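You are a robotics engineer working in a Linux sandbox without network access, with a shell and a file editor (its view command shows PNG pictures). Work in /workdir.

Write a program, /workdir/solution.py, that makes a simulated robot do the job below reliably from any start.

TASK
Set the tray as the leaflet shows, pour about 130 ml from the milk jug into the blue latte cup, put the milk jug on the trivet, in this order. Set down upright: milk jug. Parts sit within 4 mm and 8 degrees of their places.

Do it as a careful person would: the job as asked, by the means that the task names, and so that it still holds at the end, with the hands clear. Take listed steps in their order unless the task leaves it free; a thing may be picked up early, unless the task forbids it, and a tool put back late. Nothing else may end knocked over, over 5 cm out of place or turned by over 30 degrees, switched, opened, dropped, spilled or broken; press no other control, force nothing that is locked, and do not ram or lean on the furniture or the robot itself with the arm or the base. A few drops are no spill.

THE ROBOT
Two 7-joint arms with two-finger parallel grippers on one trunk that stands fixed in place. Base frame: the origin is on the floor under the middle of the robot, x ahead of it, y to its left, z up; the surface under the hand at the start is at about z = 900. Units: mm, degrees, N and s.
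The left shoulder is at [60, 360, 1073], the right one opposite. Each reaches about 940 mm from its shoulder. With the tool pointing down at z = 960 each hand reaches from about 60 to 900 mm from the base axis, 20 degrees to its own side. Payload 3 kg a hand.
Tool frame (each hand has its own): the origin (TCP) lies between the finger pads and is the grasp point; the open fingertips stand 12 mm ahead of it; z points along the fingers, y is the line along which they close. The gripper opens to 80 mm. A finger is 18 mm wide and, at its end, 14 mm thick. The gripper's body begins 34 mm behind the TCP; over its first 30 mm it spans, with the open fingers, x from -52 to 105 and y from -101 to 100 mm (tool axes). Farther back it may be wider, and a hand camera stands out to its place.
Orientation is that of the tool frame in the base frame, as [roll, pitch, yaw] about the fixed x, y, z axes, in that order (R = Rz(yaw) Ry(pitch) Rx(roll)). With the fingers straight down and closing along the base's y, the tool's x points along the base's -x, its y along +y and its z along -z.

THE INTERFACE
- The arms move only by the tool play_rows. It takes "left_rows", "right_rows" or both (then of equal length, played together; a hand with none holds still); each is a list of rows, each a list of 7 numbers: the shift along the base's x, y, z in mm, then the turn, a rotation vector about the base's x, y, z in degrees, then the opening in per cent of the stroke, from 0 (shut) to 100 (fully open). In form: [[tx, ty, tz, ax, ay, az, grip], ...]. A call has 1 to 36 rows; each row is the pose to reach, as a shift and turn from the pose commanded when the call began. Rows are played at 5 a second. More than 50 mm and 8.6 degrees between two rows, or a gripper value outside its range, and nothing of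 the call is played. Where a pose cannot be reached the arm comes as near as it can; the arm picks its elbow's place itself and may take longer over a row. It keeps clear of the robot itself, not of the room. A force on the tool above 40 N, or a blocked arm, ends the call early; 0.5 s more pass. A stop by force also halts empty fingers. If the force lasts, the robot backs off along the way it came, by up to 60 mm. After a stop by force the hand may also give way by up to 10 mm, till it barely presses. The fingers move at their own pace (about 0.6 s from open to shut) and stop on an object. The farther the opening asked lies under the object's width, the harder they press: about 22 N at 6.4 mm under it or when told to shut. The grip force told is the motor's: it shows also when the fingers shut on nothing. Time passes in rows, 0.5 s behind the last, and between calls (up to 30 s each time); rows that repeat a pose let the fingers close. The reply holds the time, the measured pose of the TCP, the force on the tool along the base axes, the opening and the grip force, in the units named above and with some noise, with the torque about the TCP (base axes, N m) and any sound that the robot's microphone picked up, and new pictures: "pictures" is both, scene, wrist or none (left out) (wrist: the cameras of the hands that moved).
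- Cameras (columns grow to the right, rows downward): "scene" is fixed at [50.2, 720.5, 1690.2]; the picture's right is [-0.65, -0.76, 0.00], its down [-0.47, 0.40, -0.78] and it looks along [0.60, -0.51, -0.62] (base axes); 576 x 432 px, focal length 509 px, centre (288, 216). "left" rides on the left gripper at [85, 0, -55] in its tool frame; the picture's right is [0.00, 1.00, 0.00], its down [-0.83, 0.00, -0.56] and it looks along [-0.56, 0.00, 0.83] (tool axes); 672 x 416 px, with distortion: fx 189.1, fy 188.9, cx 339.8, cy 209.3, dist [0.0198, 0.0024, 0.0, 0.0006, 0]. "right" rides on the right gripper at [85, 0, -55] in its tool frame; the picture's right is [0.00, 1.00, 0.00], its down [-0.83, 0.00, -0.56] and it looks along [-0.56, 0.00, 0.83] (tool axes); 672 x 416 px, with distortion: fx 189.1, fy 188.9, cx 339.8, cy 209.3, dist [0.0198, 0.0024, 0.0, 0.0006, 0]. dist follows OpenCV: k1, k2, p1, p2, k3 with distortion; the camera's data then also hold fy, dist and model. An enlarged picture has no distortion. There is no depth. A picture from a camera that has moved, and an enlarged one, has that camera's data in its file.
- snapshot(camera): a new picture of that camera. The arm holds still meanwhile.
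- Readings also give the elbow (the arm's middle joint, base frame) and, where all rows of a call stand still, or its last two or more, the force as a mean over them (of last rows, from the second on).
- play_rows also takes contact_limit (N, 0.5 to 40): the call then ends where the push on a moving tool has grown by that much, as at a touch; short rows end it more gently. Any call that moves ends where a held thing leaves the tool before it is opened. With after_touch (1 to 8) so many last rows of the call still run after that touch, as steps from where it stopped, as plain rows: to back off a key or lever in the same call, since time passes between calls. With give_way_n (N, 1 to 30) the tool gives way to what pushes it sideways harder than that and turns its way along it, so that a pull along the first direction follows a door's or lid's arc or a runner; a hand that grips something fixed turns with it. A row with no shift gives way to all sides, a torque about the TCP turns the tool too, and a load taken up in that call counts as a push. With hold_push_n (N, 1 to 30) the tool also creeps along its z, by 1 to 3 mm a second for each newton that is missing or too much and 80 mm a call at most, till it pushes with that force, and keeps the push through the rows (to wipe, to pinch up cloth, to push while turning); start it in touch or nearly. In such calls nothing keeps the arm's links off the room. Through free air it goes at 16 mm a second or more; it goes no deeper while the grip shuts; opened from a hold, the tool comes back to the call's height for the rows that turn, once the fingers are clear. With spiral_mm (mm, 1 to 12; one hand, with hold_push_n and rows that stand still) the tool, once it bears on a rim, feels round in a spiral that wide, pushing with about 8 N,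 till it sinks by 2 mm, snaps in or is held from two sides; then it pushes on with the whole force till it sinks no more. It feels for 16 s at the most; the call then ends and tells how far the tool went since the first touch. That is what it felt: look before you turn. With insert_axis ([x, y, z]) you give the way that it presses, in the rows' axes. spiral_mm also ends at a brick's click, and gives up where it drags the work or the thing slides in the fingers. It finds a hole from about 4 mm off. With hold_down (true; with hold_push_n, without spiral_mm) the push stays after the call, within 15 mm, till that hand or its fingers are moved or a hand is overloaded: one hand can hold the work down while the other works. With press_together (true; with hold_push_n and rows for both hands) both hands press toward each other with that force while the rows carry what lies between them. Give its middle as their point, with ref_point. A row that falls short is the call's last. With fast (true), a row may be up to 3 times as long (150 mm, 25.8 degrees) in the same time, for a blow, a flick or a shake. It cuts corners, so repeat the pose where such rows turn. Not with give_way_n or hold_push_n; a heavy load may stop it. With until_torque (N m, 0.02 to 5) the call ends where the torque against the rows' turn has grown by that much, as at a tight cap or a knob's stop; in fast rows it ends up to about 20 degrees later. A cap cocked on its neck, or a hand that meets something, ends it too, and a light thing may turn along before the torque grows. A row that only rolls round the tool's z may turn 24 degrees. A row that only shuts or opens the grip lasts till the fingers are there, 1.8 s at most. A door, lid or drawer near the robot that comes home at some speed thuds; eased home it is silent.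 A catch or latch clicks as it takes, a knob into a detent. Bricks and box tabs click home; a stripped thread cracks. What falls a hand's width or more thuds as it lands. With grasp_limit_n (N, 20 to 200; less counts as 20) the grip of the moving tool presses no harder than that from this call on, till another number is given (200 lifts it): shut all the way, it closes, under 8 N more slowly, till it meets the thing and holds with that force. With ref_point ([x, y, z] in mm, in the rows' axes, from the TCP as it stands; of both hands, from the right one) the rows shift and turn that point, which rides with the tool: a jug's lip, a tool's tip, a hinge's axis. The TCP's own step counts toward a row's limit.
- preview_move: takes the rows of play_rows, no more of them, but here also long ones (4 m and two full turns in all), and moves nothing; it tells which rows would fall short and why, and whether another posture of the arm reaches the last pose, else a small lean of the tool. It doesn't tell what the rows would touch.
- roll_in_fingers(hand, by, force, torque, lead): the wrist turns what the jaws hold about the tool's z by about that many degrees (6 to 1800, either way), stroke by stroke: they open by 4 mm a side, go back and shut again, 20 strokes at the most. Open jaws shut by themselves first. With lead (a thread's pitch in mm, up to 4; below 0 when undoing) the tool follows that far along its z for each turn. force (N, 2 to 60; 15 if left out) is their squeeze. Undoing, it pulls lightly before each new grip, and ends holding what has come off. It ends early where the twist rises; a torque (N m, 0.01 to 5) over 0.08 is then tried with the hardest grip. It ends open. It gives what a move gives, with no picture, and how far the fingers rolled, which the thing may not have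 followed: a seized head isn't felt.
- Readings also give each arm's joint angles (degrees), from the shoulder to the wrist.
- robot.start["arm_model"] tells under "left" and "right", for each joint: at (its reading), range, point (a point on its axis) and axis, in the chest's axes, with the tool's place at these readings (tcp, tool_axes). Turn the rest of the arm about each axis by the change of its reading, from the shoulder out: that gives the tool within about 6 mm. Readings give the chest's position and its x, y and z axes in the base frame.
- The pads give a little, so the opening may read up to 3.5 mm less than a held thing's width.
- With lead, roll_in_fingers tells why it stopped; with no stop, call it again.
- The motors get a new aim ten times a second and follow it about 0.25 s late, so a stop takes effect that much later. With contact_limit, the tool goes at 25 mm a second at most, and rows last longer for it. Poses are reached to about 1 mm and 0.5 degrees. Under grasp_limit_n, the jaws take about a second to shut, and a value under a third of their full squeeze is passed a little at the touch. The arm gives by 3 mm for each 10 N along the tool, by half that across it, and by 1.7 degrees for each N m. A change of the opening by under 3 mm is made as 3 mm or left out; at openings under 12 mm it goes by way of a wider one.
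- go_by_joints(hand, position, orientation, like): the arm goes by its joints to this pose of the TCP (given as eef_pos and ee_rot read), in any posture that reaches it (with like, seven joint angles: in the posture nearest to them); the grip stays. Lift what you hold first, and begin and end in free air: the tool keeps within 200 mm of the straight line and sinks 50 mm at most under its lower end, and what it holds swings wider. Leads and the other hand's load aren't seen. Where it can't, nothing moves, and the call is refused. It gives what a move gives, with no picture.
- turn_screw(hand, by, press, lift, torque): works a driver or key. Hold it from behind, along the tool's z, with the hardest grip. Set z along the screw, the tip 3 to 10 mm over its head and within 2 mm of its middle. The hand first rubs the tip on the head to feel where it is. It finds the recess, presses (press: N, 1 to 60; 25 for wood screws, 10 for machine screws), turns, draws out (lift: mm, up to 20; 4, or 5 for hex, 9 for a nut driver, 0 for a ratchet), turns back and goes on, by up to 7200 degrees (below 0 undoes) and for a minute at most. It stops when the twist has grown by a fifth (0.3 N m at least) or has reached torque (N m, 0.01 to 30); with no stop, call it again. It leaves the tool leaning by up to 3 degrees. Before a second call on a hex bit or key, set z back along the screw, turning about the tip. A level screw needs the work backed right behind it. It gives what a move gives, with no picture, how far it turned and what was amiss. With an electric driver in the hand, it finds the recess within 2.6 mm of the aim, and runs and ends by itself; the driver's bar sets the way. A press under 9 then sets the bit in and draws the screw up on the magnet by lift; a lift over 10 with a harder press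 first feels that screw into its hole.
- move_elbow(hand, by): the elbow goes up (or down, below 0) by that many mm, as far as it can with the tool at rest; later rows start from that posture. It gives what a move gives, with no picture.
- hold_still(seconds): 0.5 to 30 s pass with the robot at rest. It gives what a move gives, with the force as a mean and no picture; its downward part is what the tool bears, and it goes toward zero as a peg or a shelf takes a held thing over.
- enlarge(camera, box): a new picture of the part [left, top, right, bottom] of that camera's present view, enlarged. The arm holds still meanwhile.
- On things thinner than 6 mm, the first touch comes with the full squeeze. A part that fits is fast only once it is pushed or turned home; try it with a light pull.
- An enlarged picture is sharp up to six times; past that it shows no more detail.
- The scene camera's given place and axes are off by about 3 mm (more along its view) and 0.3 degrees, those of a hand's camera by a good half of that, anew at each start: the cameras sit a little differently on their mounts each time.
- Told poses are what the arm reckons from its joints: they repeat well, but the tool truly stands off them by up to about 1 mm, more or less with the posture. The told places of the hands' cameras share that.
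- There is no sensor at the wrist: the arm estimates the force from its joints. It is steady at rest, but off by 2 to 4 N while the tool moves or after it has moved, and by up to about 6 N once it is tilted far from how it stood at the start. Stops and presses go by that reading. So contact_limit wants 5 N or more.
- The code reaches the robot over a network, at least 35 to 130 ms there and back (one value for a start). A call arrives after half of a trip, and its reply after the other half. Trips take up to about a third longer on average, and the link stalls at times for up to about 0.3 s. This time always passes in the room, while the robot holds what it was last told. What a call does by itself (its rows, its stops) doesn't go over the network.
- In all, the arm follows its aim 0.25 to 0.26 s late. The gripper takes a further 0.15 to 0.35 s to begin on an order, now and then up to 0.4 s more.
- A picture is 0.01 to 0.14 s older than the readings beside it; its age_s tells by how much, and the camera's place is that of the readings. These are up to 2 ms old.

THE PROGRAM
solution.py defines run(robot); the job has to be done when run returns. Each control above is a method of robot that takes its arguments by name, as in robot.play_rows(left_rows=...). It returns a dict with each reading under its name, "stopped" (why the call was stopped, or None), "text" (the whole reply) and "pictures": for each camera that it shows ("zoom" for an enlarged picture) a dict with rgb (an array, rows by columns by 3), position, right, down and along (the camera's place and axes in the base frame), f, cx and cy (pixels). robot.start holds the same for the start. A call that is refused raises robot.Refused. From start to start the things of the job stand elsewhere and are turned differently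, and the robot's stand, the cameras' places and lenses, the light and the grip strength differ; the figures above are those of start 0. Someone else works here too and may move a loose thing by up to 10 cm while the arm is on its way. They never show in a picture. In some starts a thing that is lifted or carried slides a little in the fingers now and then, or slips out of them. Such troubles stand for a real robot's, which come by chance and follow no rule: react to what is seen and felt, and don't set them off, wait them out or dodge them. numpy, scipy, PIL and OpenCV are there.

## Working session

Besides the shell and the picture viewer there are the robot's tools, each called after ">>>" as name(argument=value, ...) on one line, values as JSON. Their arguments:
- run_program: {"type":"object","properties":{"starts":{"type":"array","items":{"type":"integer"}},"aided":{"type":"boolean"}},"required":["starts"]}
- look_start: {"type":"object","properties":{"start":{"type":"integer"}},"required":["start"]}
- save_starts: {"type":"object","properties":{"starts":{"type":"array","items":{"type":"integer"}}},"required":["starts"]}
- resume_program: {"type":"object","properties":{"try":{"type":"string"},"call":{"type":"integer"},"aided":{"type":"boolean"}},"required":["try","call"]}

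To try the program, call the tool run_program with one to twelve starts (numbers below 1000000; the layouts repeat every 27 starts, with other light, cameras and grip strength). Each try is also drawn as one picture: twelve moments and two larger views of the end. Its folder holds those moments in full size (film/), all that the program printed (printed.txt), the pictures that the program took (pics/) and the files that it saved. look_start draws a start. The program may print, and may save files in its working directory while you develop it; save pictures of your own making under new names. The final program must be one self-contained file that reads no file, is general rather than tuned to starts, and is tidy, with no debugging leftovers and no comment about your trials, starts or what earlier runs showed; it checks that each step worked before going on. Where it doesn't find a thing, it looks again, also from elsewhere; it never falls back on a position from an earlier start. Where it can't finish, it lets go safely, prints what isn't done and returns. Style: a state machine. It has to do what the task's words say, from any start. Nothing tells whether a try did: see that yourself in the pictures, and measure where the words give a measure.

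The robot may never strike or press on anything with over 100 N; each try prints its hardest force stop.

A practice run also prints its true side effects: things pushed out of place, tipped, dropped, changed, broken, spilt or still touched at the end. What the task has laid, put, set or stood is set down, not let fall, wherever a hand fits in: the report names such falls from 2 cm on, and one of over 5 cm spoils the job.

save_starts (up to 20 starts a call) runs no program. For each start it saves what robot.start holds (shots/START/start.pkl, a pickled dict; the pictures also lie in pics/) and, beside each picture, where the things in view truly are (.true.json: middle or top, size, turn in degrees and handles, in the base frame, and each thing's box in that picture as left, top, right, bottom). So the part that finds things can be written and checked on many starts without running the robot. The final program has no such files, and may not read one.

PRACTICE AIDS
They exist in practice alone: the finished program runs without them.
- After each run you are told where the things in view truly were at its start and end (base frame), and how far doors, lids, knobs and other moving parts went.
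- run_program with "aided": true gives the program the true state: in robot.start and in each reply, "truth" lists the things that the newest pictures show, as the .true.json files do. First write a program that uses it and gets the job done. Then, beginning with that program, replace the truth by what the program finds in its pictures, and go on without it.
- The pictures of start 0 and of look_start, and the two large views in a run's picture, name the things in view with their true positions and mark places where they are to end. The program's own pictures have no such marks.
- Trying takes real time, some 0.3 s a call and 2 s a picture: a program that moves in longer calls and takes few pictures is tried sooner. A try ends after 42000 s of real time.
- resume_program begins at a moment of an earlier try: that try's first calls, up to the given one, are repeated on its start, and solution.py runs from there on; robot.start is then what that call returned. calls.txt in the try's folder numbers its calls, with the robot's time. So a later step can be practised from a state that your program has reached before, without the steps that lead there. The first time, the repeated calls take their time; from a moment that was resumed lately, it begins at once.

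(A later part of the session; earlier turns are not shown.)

```bash
cd /workdir && ls src dev runs && cat dev/build.sh && cat src/00_head.py src/10_geometry.py
```

```text
dev:
build.sh
e1.py
e2.py
e3.py
e4.py
e5.py
e6.py
fake.py
geo.py
kin.py
lib0.py
mk.sh
sheet.py
x0.py
x1.py
x2.py
x3.py

runs:
002_start1
004_start0
005_start0
006_start0
007_start0
008_start0
009_start0
010_start0
011_start0
012_start0
013_start0
013_start1
013_start10
013_start11
013_start2
013_start3
013_start4
013_start5
013_start6
013_start7
013_start8
013_start9

src:
00_head.py
10_geometry.py
20_arm.py
30_things.py
40_views.py
#!/bin/bash
# build.sh [extra files] -> solution.py
cd /workdir; python3 - "$@" <<'P'
import sys,glob
fs=sorted(glob.glob('src/*.py'))+['dev/'+a for a in sys.argv[1:]]
open('solution.py','w').write('\n\n\n'.join(open(f).read().strip('\n') for f in fs)+'\n')
P
python3 -m py_compile solution.py
"""Latte service: sets the tray as the leaflet shows, pours the milk and puts the jug on the trivet."""

import cv2
import numpy as np
from scipy.spatial.transform import Rotation


# ---------------------------------------------------------------- geometry

UP = np.array([0.0, 0.0, 1.0])
DOWN = np.diag([-1.0, 1.0, -1.0])


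def vec(*values):
    return np.array(values if len(values) > 1 else values[0], float)


def length(v):
    return np.linalg.norm(v, axis=-1)


def unit(v):
    return v / np.maximum(length(v), 1e-9)[..., None]


def wrapped(angle, period=360.0):
    return (angle + period / 2) % period - period / 2


def bearing(v):
    return np.degrees(np.arctan2(v[..., 1], v[..., 0]))


def frame(position=(0, 0, 0), axes=np.eye(3)):
    """Poses are 4 x 4 matrices; all helpers also take stacks of them."""
    position = np.asarray(position, float)
    pose = np.zeros(np.broadcast_shapes(position.shape[:-1], axes.shape[:-2]) + (4, 4))
    pose[..., :3, :3], pose[..., :3, 3], pose[..., 3, 3] = axes, position, 1.0
    return pose


def shift(x=0.0, y=0.0, z=0.0):
    return frame(np.stack(np.broadcast_arrays(x, y, z), -1))


def turn(rotation_vector):
    v = np.array(rotation_vector, float)
    axes = Rotation.from_rotvec(v.reshape(-1, 3), degrees=True).as_matrix()
    return frame(axes=axes.reshape(v.shape + (3,)))


def rx(angle):
    return turn(np.multiply.outer(angle, (1, 0, 0)))


def ry(angle):
    return turn(np.multiply.outer(angle, (0, 1, 0)))


def rz(angle):
    return turn(np.multiply.outer(angle, (0, 0, 1)))


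def place_of(pose):
    return pose[..., :3, 3]


def yaw_of(pose):
    return bearing(pose[..., :3, 0])


def tilt_of(pose):
    return np.degrees(np.arccos(np.clip(pose[..., 2, 2], -1, 1)))


def inverse(pose):
    return np.linalg.inv(pose)


def apply(pose, points):
    return points @ np.swapaxes(pose[..., :3, :3], -1, -2) + pose[..., None, :3, 3]


def at(pose, x=0.0, y=0.0, z=0.0):
    return place_of(pose @ shift(x, y, z))


def turn_between(a, b):
    """The rotation vector, in base axes, that takes the axes of a to those of b."""
    change = b[..., :3, :3] @ np.swapaxes(a[..., :3, :3], -1, -2)
    return Rotation.from_matrix(change.reshape(-1, 3, 3)).as_rotvec(degrees=True).reshape(change.shape[:-1])


def lean_and_spin(pose):
    """Splits a pose's rotation into turn(lean) @ rz(spin)."""
    lean = unit(np.cross(UP, pose[..., :3, 2])) * tilt_of(pose)[..., None]
    return lean, yaw_of(turn(-lean) @ pose)


def upright(pose):
    return frame(place_of(pose)) @ rz(lean_and_spin(pose)[1])


def glide(a, b, count, long_way=False):
    """Poses on the way from a to b. Lean and spin blend apart, so what is upright stays so."""
    (lean_a, spin_a), (lean_b, spin_b) = lean_and_spin(a), lean_and_spin(b)
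    spin = wrapped(spin_b - spin_a)
    if long_way:
        spin = spin - 360 * np.sign(spin)
    part = np.arange(1, count + 1) / count

    def blend(first, last):
        return first[..., None, :] + (last - first)[..., None, :] * part[:, None]

    return (frame(blend(place_of(a), place_of(b))) @ turn(blend(lean_a, lean_b))
            @ rz(np.asarray(spin_a)[..., None] + np.asarray(spin)[..., None] * part))


def grid(*choices):
    """Every combination of the choices, as one flat array for each."""
    return [g.ravel().astype(float) for g in np.meshgrid(*choices, indexing="ij")]


def hand_axes(heading=0.0, tilt=0.0, roll=0.0):
    """Fingers down, then leant toward the heading; at roll 0 the camera trails the fingers."""
    return rz(heading) @ ry(-np.asarray(tilt)) @ frame(axes=DOWN) @ rz(roll)


class Solid:
    """A box or a cylinder that the hands keep clear of, by a margin."""

    def __init__(self, pose, half, is_round, margin=0.0):
        self.pose, self.half, self.is_round, self.margin = pose, vec(half), is_round, margin

    def placed(self, pose, margin=0.0):
        return Solid(pose @ self.pose, self.half, self.is_round, self.margin + margin)

    def gap(self, points):
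        local = (points - place_of(self.pose)) @ self.pose[:3, :3]
        x, y, z = np.moveaxis(np.abs(local) - self.half, -1, 0)
        if self.is_round:
            x, y = np.hypot(local[..., 0], local[..., 1]) - self.half[0], np.minimum(z, 0)
        outside = np.sqrt(np.maximum(x, 0) ** 2 + np.maximum(y, 0) ** 2 + np.maximum(z, 0) ** 2)
        return outside + np.minimum(np.maximum(np.maximum(x, y), z), 0) - self.margin

    def blocks(self, eye, points):
        """Whether the solid stands between the eye and each point."""
        start = (eye - place_of(self.pose)) @ self.pose[:3, :3]
        ray = (points - eye) @ self.pose[:3, :3] + 1e-9
        crossings = np.stack([(-self.half - start) / ray, (self.half - start) / ray])
        enter, leave = crossings.min(0).max(-1), crossings.max(0).min(-1)
        if self.is_round:
            flat = (ray[..., :2] ** 2).sum(-1)
            nearest = -ray[..., :2] @ start[:2] / flat
            chord = np.sqrt(np.maximum(nearest ** 2 + (self.half[0] ** 2 - start[:2] @ start[:2]) / flat, 0))
            enter, leave = np.maximum(enter, nearest - chord), np.minimum(leave, nearest + chord)
        return np.maximum(enter, 0) < np.minimum(leave, 0.995)

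    def skin(self, spacing=24.0):
        """Points spread over the surface."""
        steps = [np.linspace(-h, h, int(2 * h / spacing) + 2) for h in self.half]
        if self.is_round:
            angle, z = grid(np.linspace(0, 2 * np.pi, int(7 * self.half[0] / spacing) + 6), steps[2])
            points = np.stack([self.half[0] * np.cos(angle), self.half[0] * np.sin(angle), z], -1)
        else:
            points = np.stack(grid(*steps), -1)
            points = points[(np.abs(points) > self.half - 1e-6).any(1)]
        return apply(self.pose, points)


def box(x, y, z, margin=0.0):
    span = vec(x, y, z)
    return Solid(frame(span.mean(1)), np.abs(span[:, 1] - span[:, 0]) / 2, False, margin)


def disc(radius, z, margin=0.0):
    return Solid(shift(z=np.mean(z)), (radius, radius, (z[1] - z[0]) / 2), True, margin)


def rod(a, b, radius, margin=0.0):
    a, b = vec(a), vec(b)
    along = unit(b - a)
    lean = unit(np.cross(UP, along)) * np.degrees(np.arccos(along[2]))
    return Solid(frame((a + b) / 2) @ turn(lean), (radius, radius, length(b - a) / 2), True, margin)


def clearance(solids, points, radius=0.0):
    """The least gap between the solids and each set of points (or of balls with that radius)."""
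    gaps = [(solid.gap(points) - radius).min(-1) for solid in solids]
    return np.min(gaps, 0) if gaps else np.full(points.shape[:-2], np.inf)
```

```bash
cd /workdir && cat src/20_arm.py
```

```text
# ---------------------------------------------------------------- arms

FULL_OPENING = 80.0
FINGERTIP = 12.5
PAD_MIDDLE = 4.0
EMPTY = frame(axes=DOWN)
HAND_BODY = np.concatenate([solid.skin() for solid in (
    box((-20, 20), (-101, 101), (-34, -56)),
    box((-30, 30), (-101, 101), (-56, -112)),
    box((-52, -30), (-18, 18), (-45, -80)),
    box((30, 105), (-18, 18), (-45, -80)),
    disc(50, (-230, -112)),
    box((-25, 25), (-95, -50), (-115, -160)))])
LINK_RADIUS = 66.0
READY_JOINTS = (0, -20, 0, 108, 0, 88, 0)


class Trouble(Exception):
    """A step did not go as it should."""


def hand_skin(opening):
    """Points on the hand, in the tool frame."""
    x, side, z = grid((-9, 9), (-1, 1), (FINGERTIP, -4.5, -22))
    inner = np.stack([x, side * opening / 2, z], -1)
    outer = np.stack([x, side * (opening / 2 + np.where(z < -10, 25, 14)), z], -1)
    return np.concatenate([inner, outer, HAND_BODY])


def crowding(solids, points, radius=0.0):
    """Grows as a way passes a solid closer than its ends do, and is infinite if it runs into one."""
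    cost = 0.0
    for solid in solids:
        if solid.gap(points.mean(1)).min() > length(np.ptp(points[0], axis=0)) + radius:
            continue
        gaps = solid.gap(points).min(1) - radius
        ends = min(gaps[0], gaps[-1]) - 1.5
        if gaps.min() < min(0, ends):
            return np.inf
        cost += 0.05 * max(0, min(15, ends) - gaps.min())
    return cost


class Kinematics:
    """Foretells the joint angles along a path: the arm moves its joints as little as it can."""

    def __init__(self, start, side):
        model = start["arm_model"][side]
        chest = frame(start["chest position"], vec(start["chest axes"]).T)
        self.zero, self.limits = vec(model["at"]), vec(model["range"]).T
        self.points = apply(chest, vec(model["point"]))
        self.axes = unit(vec(model["axis"]) @ chest[:3, :3].T)
        self.tool = chest @ frame(model["tcp"], vec(model["tool_axes"]).T)
        self.cross = np.cross(np.eye(3), self.axes[:, None, :])

    def forward(self, joints):
        """The tool poses, and the points and axes of the joints, for a stack of joint angles."""
        angle = np.radians(joints - self.zero)[..., None, None]
        turns = np.eye(3) + np.sin(angle) * self.cross + (1 - np.cos(angle)) * (self.cross @ self.cross)
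        points, axes = np.empty((2, len(joints), 7, 3))
        rotation, offset = np.eye(3), np.zeros(3)
        for i in range(7):
            points[:, i], axes[:, i] = rotation @ self.points[i] + offset, rotation @ self.axes[i]
            rotation = rotation @ turns[:, i]
            offset = points[:, i] - rotation @ self.points[i]
        return frame(offset, rotation) @ self.tool, points, axes

    def track(self, joints, paths):
        """The joint angles along each path, and how much the worst posture on it strains the arm."""
        joints = np.array(np.broadcast_to(joints, (len(paths), 7)))
        history, strain = [], np.zeros(len(paths))
        for goal in np.swapaxes(paths, 0, 1):
            for _ in range(3):
                pose, points, axes = self.forward(joints)
                twist = np.cross(pose[:, :3, :3], goal[:, :3, :3], axis=1).sum(2) / 2
                error = np.concatenate([(place_of(goal) - place_of(pose)) / 300, twist], 1)
                rates = np.concatenate([np.cross(axes, place_of(pose)[:, None] - points) / 300, axes], 2)
                pull = np.linalg.solve(np.swapaxes(rates, 1, 2) @ rates + 1e-3 * np.eye(6), error[..., None])
                joints = joints + np.clip(np.degrees(rates @ pull)[..., 0], -25, 25)
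            history.append(joints)
            strain = np.maximum(strain, self.strain(joints) + np.where(length(error) > 0.006, np.inf, 0))
        return np.stack(history, 1), strain

    def strain(self, joints):
        """Grows toward a joint's limit, a stretched elbow and a straight wrist."""
        low, high = self.limits
        room = np.concatenate([joints - low - 5, high - joints - 5, 2 * (joints[:, [3]] - 38), joints[:, [5]] - 12], 1)
        return np.where(room.min(1) < 0, np.inf, (np.maximum(1 - room / 25, 0) ** 2).sum(1))

    def links(self, joints):
        """The middles of balls that cover the forearm and the wrist."""
        points = self.forward(joints)[1]
        part = np.linspace(0, 1, 6)[:, None]
        return points[:, [3]] * (1 - part) + points[:, [4]] * part


class Link:
    """Calls the robot and keeps its newest readings."""

    def __init__(self, robot):
        self.robot, self.readings = robot, dict(robot.start)

    def call(self, name, **arguments):
        try:
            reply = getattr(self.robot, name)(**arguments)
        except self.robot.Refused as refusal:
            raise Trouble(f"{name} was refused: {refusal}") from None
        self.readings.update(reply)
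        return reply


class Arm:
    def __init__(self, link, side):
        self.link, self.side = link, side
        self.kinematics = Kinematics(link.readings, side)
        self.asked_opening = self.opening
        self.held, self.in_hand = None, EMPTY

    def reading(self, name):
        return self.link.readings[f"{self.side}_{name}"]

    @property
    def pose(self):
        axes = Rotation.from_euler("xyz", self.reading("ee_rot"), degrees=True).as_matrix()
        return frame(self.reading("eef_pos"), axes)

    @property
    def joints(self):
        return vec(self.reading("joint angles"))

    @property
    def opening(self):
        return self.reading("opening")

    def solids(self):
        """This arm as an obstacle to the other."""
        pose, points, _ = self.kinematics.forward(self.joints[None])
        elbow, wrist = points[0, 3], points[0, 4]
        hand = box((-55, 105), (-101, 101), (-260, FINGERTIP))
        return [hand.placed(pose[0], 25), rod(elbow, wrist + 60 * unit(wrist - elbow), 80, 25),
                rod(points[0, 0], elbow, 80, 25)]

    def play(self, poses, **options):
        """Plays one call. Returns why it was stopped, if it was."""
        now = self.pose
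        grip = np.full((len(poses), 1), 100 * self.asked_opening / FULL_OPENING)
        rows = np.concatenate([place_of(poses) - place_of(now), turn_between(now, poses), grip], 1)
        return self.link.call("play_rows", **{f"{self.side}_rows": rows.round(3).tolist()}, **options)["stopped"]

    def set_opening(self, opening, rows=2):
        self.asked_opening = float(np.clip(opening, 0, FULL_OPENING))
        self.play(np.array([self.pose] * rows))

    def follow(self, path, pace=1.0, touch=None):
        """Moves the tool along the poses, easing in and out. Returns whether it ended at a touch."""
        path = np.concatenate([[self.pose], np.reshape(path, (-1, 4, 4))])
        steps, turns = np.diff(place_of(path), axis=0), turn_between(path[:-1], path[1:])
        rows = np.maximum(np.maximum(length(steps) / 36, length(turns) / 6.2) / pace, 1e-6)
        clock = np.concatenate([[0], np.cumsum(rows)])
        calls = int(np.ceil(clock[-1] / 34))
        count = int(np.ceil(clock[-1] / calls))
        part = np.arange(1, count + 1) / count
        if touch is None:
            part = 0.4 * part + 0.6 * part ** 2 * (3 - 2 * part)
        for call in range(calls):
            index = np.interp((call + part) * clock[-1] / calls, clock, np.arange(len(path)))
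            before = np.minimum(index.astype(int), len(steps) - 1)
            share = (index - before)[:, None]
            poses = frame(place_of(path[before]) + share * steps[before],
                          (turn(share * turns[before]) @ path[before])[:, :3, :3])
            stopped = self.play(poses, **({"contact_limit": touch} if touch else {}))
            if stopped and touch:
                return True
            if stopped:
                raise Trouble(f"the {self.side} arm was stopped: {stopped}")
            if length(place_of(self.pose) - place_of(poses[-1])) > 8 or length(turn_between(self.pose, poses[-1])) > 4:
                raise Trouble(f"the {self.side} arm fell short")
        return False

    def settle_at(self, pose, pace=0.5):
        """Goes to a near pose, and once more if it stands off."""
        self.follow(pose, pace)
        if length(place_of(self.pose) - place_of(pose)) > 0.6:
            self.follow(pose, pace)

    def rate(self, goals, joints=None, in_hand=None):
        """What it costs to bring the tool to each goal, and the joint angles there."""
        joints = np.broadcast_to(self.joints if joints is None else joints, (len(goals), 7))
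        in_hand = self.in_hand if in_hand is None else in_hand
        starts = self.kinematics.forward(joints)[0]
        costs, ends = [], []
        for long_way in (False, True):
            paths = glide(starts @ in_hand, goals @ in_hand, 14, long_way) @ inverse(in_hand)[..., None, :, :]
            history, strain = self.kinematics.track(joints, paths)
            costs.append(strain + np.abs(history[:, -1] - joints).max(1) / 600)
            ends.append(history[:, -1])
        return np.min(costs, 0), np.array(ends)[np.argmin(costs, 0), np.arange(len(goals))]

    def skin(self):
        load = [apply(self.in_hand, solid.skin(16)) for solid in SHAPES.get(self.held, ())]
        return np.concatenate([hand_skin(max(self.asked_opening, self.opening))] + load)

    def route(self, goal, solids):
        """A low, free way to the goal: up or back, across and down. None if there is none."""
        a, b = self.pose @ self.in_hand, goal @ self.in_hand
        rise, back_a, back_b = grid((0, 25, 55, 95, 150, 230, 320), (0, 100, 220), (0, 100, 220))
        height = min(a[2, 3], b[2, 3]) + rise

        def corner(end, back):
            inward = unit(self.kinematics.points[0, :2] - end[:2, 3])
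            return shift(back * inward[0], back * inward[1], np.maximum(height - end[2, 3], 0)) @ end

        first, second = corner(a, back_a), corner(b, back_b)
        paths = np.concatenate([np.concatenate(
            [glide(a, first, 6), glide(first, second, 24, long_way), glide(second, b, 6)], 1)
            for long_way in (False, True)]) @ inverse(self.in_hand)
        history, strain = self.kinematics.track(self.joints, paths)
        detour = np.tile(rise / 1000 + (back_a + back_b) / 1500, 2)
        costs = strain + detour + np.abs(history[:, -1] - self.joints).max(1) / 600
        skin, best, least = self.skin(), None, np.inf
        for i in np.argsort(costs):
            if costs[i] >= least:
                break
            links = self.kinematics.links(np.concatenate([[self.joints], history[i]]))
            cost = costs[i] + crowding(solids, links, LINK_RADIUS)
            if cost < least:
                cost += crowding(solids, apply(np.concatenate([[self.pose], paths[i]]), skin))
            if cost < least:
                best, least = paths[i], cost
        return best
```

```bash
cd /workdir && cat src/30_things.py src/40_views.py
```

```text
# ---------------------------------------------------------------- the things

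TRAY, BOARD, TRIVET = "serving board", "crockery board", "trivet"
SAUCER, CUP, JUG, SPOON = "latte saucer", "blue latte cup", "milk jug", "latte spoon"
BISCUIT_DISH, BISCUIT, SUGAR_DISH, SUGAR = "biscuit dish", "almond biscuit", "sugar dish", "sugar lump"

COUNTER_TOP = 900.0

# A thing's frame has its origin under the middle of its foot, z up and x toward its handle.
SHAPES = {
    TRAY: [box((-165, 165), (-95, 95), (0, 16))],
    BOARD: [box((-155, 155), (-120, 120), (0, 10))],
    TRIVET: [disc(56, (0, 8))],
    SAUCER: [disc(70, (15, 21)), disc(50, (7, 15)), disc(30, (0, 7))],
    BISCUIT_DISH: [disc(29, (11, 22)), disc(23, (0, 11))],
    SUGAR_DISH: [disc(24, (10, 19)), disc(18, (0, 10))],
    BISCUIT: [disc(16.5, (0, 19))],
    SUGAR: [box((-8, 8), (-8, 8), (0, 16))],
    SPOON: [box((-60, 60), (-11, 11), (0, 8))],
    CUP: [disc(50, (25, 65)), disc(40, (0, 25)), box((45, 85), (-6, 6), (15, 60))],
    JUG: [disc(44, (0, 70)), disc(42, (70, 110)), box((41, 75), (-9, 9), (28, 104)), box((-58, -41), (-9, 9), (95, 110))],
}

# The leaflet's steps: each part, what it goes on, and its place there.
LEAFLET = {
    SAUCER: (TRAY, shift(-78, 0, 11)),
    BISCUIT_DISH: (TRAY, shift(48, 34, 11)),
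    BISCUIT: (BISCUIT_DISH, shift(z=8)),
    SUGAR_DISH: (TRAY, shift(122, 34, 11)),
    SUGAR: (SUGAR_DISH, shift(z=8)),
    SPOON: (TRAY, shift(80, -52, 11)),
    CUP: (SAUCER, shift(z=8) @ rz(180)),
}

# Around the espresso machine, measured from the spot under its power button.
FURNITURE = [
    box((-18, 400), (-178, 92), (0, 560), 15),
    box((-57, 0), (-178, 92), (0, 61), 8),
    rod((-105, -65, 193), (0, -94, 208), 14, 20),
    box((85, 400), (-900, -178), (0, 150), 10),
    box((0, 330), (70, 600), (-200, 0)).placed(shift(x=-400) @ ry(-54), 8),
    box((-210, 400), (70, 600), (0, 268), 8),
]
# ---------------------------------------------------------------- pictures

def camera_pose(picture):
    return frame(picture["position"], vec(picture["right"], picture["down"], picture["along"]).T)


def hand_solids(opening):
    """What of a hand can hide things from its own camera, in the tool frame."""
    solids = [box((-25, 25), (-101, 101), (-34, -56))]
    for side in (-1, 1):
        inner = side * (opening / 2 - 1)
        solids += [box((-10, 10), (inner, inner + side * 16), (-5, FINGERTIP + 1)),
                   box((-12, 12), (inner, inner + side * 28), (-34, -5))]
    return solids


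class View:
    """An enlarged picture from a hand's camera."""

    def __init__(self, picture, offset, tool, opening):
        self.rgb = np.asarray(picture["rgb"], np.float32)
        self.camera = frame(tool[:3, :3] @ offset) @ camera_pose(picture)
        self.eye = place_of(self.camera)
        self.focal, self.middle = picture["f"], vec(picture["cx"], picture["cy"]) - 0.5
        self.tool, self.opening = tool, opening
        self.blinds = [solid.placed(tool) for solid in hand_solids(opening)]
        self.blurred = {}

    def project(self, points):
        local = (points - self.eye) @ self.camera[:3, :3]
        return self.middle + self.focal * local[..., :2] / np.maximum(local[..., 2:], 1)

    def scale(self, point):
        """Pixels to the millimetre at that point."""
        return self.focal / max((point - self.eye) @ self.camera[:3, 2], 1)

    def inside(self, pixels, border=2):
        return ((pixels > border) & (pixels < vec(self.rgb.shape[1::-1]) - 1 - border)).all(-1)

    def shows(self, points, solids=()):
        """Which of the points lie in the picture with nothing in front of them."""
        seen = self.inside(self.project(points))
        for solid in [*self.blinds, *solids]:
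            seen &= ~solid.blocks(self.eye, points)
        return seen

    def colours(self, pixels, blur=1.0):
        blur = 2 ** (round(2 * np.log2(max(blur, 0.7))) / 2)
        if blur not in self.blurred:
            self.blurred[blur] = cv2.GaussianBlur(self.rgb, (0, 0), blur)
        where = pixels.reshape(-1, pixels.shape[-2], 2).astype(np.float32)
        found = cv2.remap(self.blurred[blur], where, None, cv2.INTER_LINEAR, borderMode=cv2.BORDER_REPLICATE)
        return found.reshape(pixels.shape[:-1] + (3,))


class Camera:
    """The camera on one hand."""

    def __init__(self, arm, picture):
        self.arm = arm
        self.mount = inverse(arm.pose) @ camera_pose(picture)
        self.focal, self.middle = picture["f"], vec(picture["cx"], picture["cy"])
        self.bulge = picture.get("dist", [0])[0]
        self.size = vec(np.shape(picture["rgb"])[1::-1])
        self.offset = np.zeros(3)

    def view(self, points):
        """A new picture, enlarged so that the points just fit in."""
        local = apply(inverse(self.arm.pose @ self.mount), points)
        slopes = local[:, :2] / np.maximum(local[:, 2:], 1)
        pixels = self.middle + self.focal * slopes * (1 + self.bulge * length(slopes)[:, None] ** 2)
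        low, high = np.clip(pixels.min(0), 0, self.size), np.clip(pixels.max(0), 0, self.size)
        half = self.size / 2 * np.clip(((high - low) / self.size).max(), 1 / 6, 1)
        centre = np.clip((low + high) / 2, half, self.size - half)
        corners = np.concatenate([centre - half, centre + half]).round().astype(int)
        picture = self.arm.link.call("enlarge", camera=self.arm.side, box=corners.tolist())["pictures"]["zoom"]
        return View(picture, self.offset, self.arm.pose, self.arm.opening)

    def stands(self, eye, points, solids):
        """Free tool poses, the easiest first, with the camera near the eye and the points clear of the fingers."""
        spin, heading, tilt, back, rise = grid(range(0, 360, 30), range(0, 360, 60), (0, 15, 30), (0, 70, 150), (0, 60))
        keep = (tilt > 0) | (heading == 0)
        inward = unit((self.arm.kinematics.points[0] - eye) * (1, 1, 0))
        axes = hand_axes(heading, tilt, spin + heading)[keep]
        eyes = eye + back[keep, None] * inward + rise[keep, None] * UP
        tools = frame(eyes) @ axes @ frame(-place_of(self.mount))
        rays = (points - eyes[:, None]) @ axes[:, :3, :3]
        ahead = np.degrees(np.arctan2(-rays[..., 0], rays[..., 2]))
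        aside = np.degrees(np.arcsin(unit(rays)[..., 1]))
        outside = np.maximum(np.maximum(-8 - ahead, ahead - 45), np.abs(aside) - 45).max(1)
        cost = np.maximum(outside, -6) / 12 + (back / 200 + rise / 200 + tilt / 150)[keep]
        best = np.argsort(cost)[:240]
        best = best[clearance(solids, apply(tools[best], hand_skin(FULL_OPENING))) > 8][:90]
        if len(best) == 0:
            return []
        cost = cost[best] + self.arm.rate(tools[best])[0]
        return [tools[best[i]] for i in np.argsort(cost) if np.isfinite(cost[i])]
```

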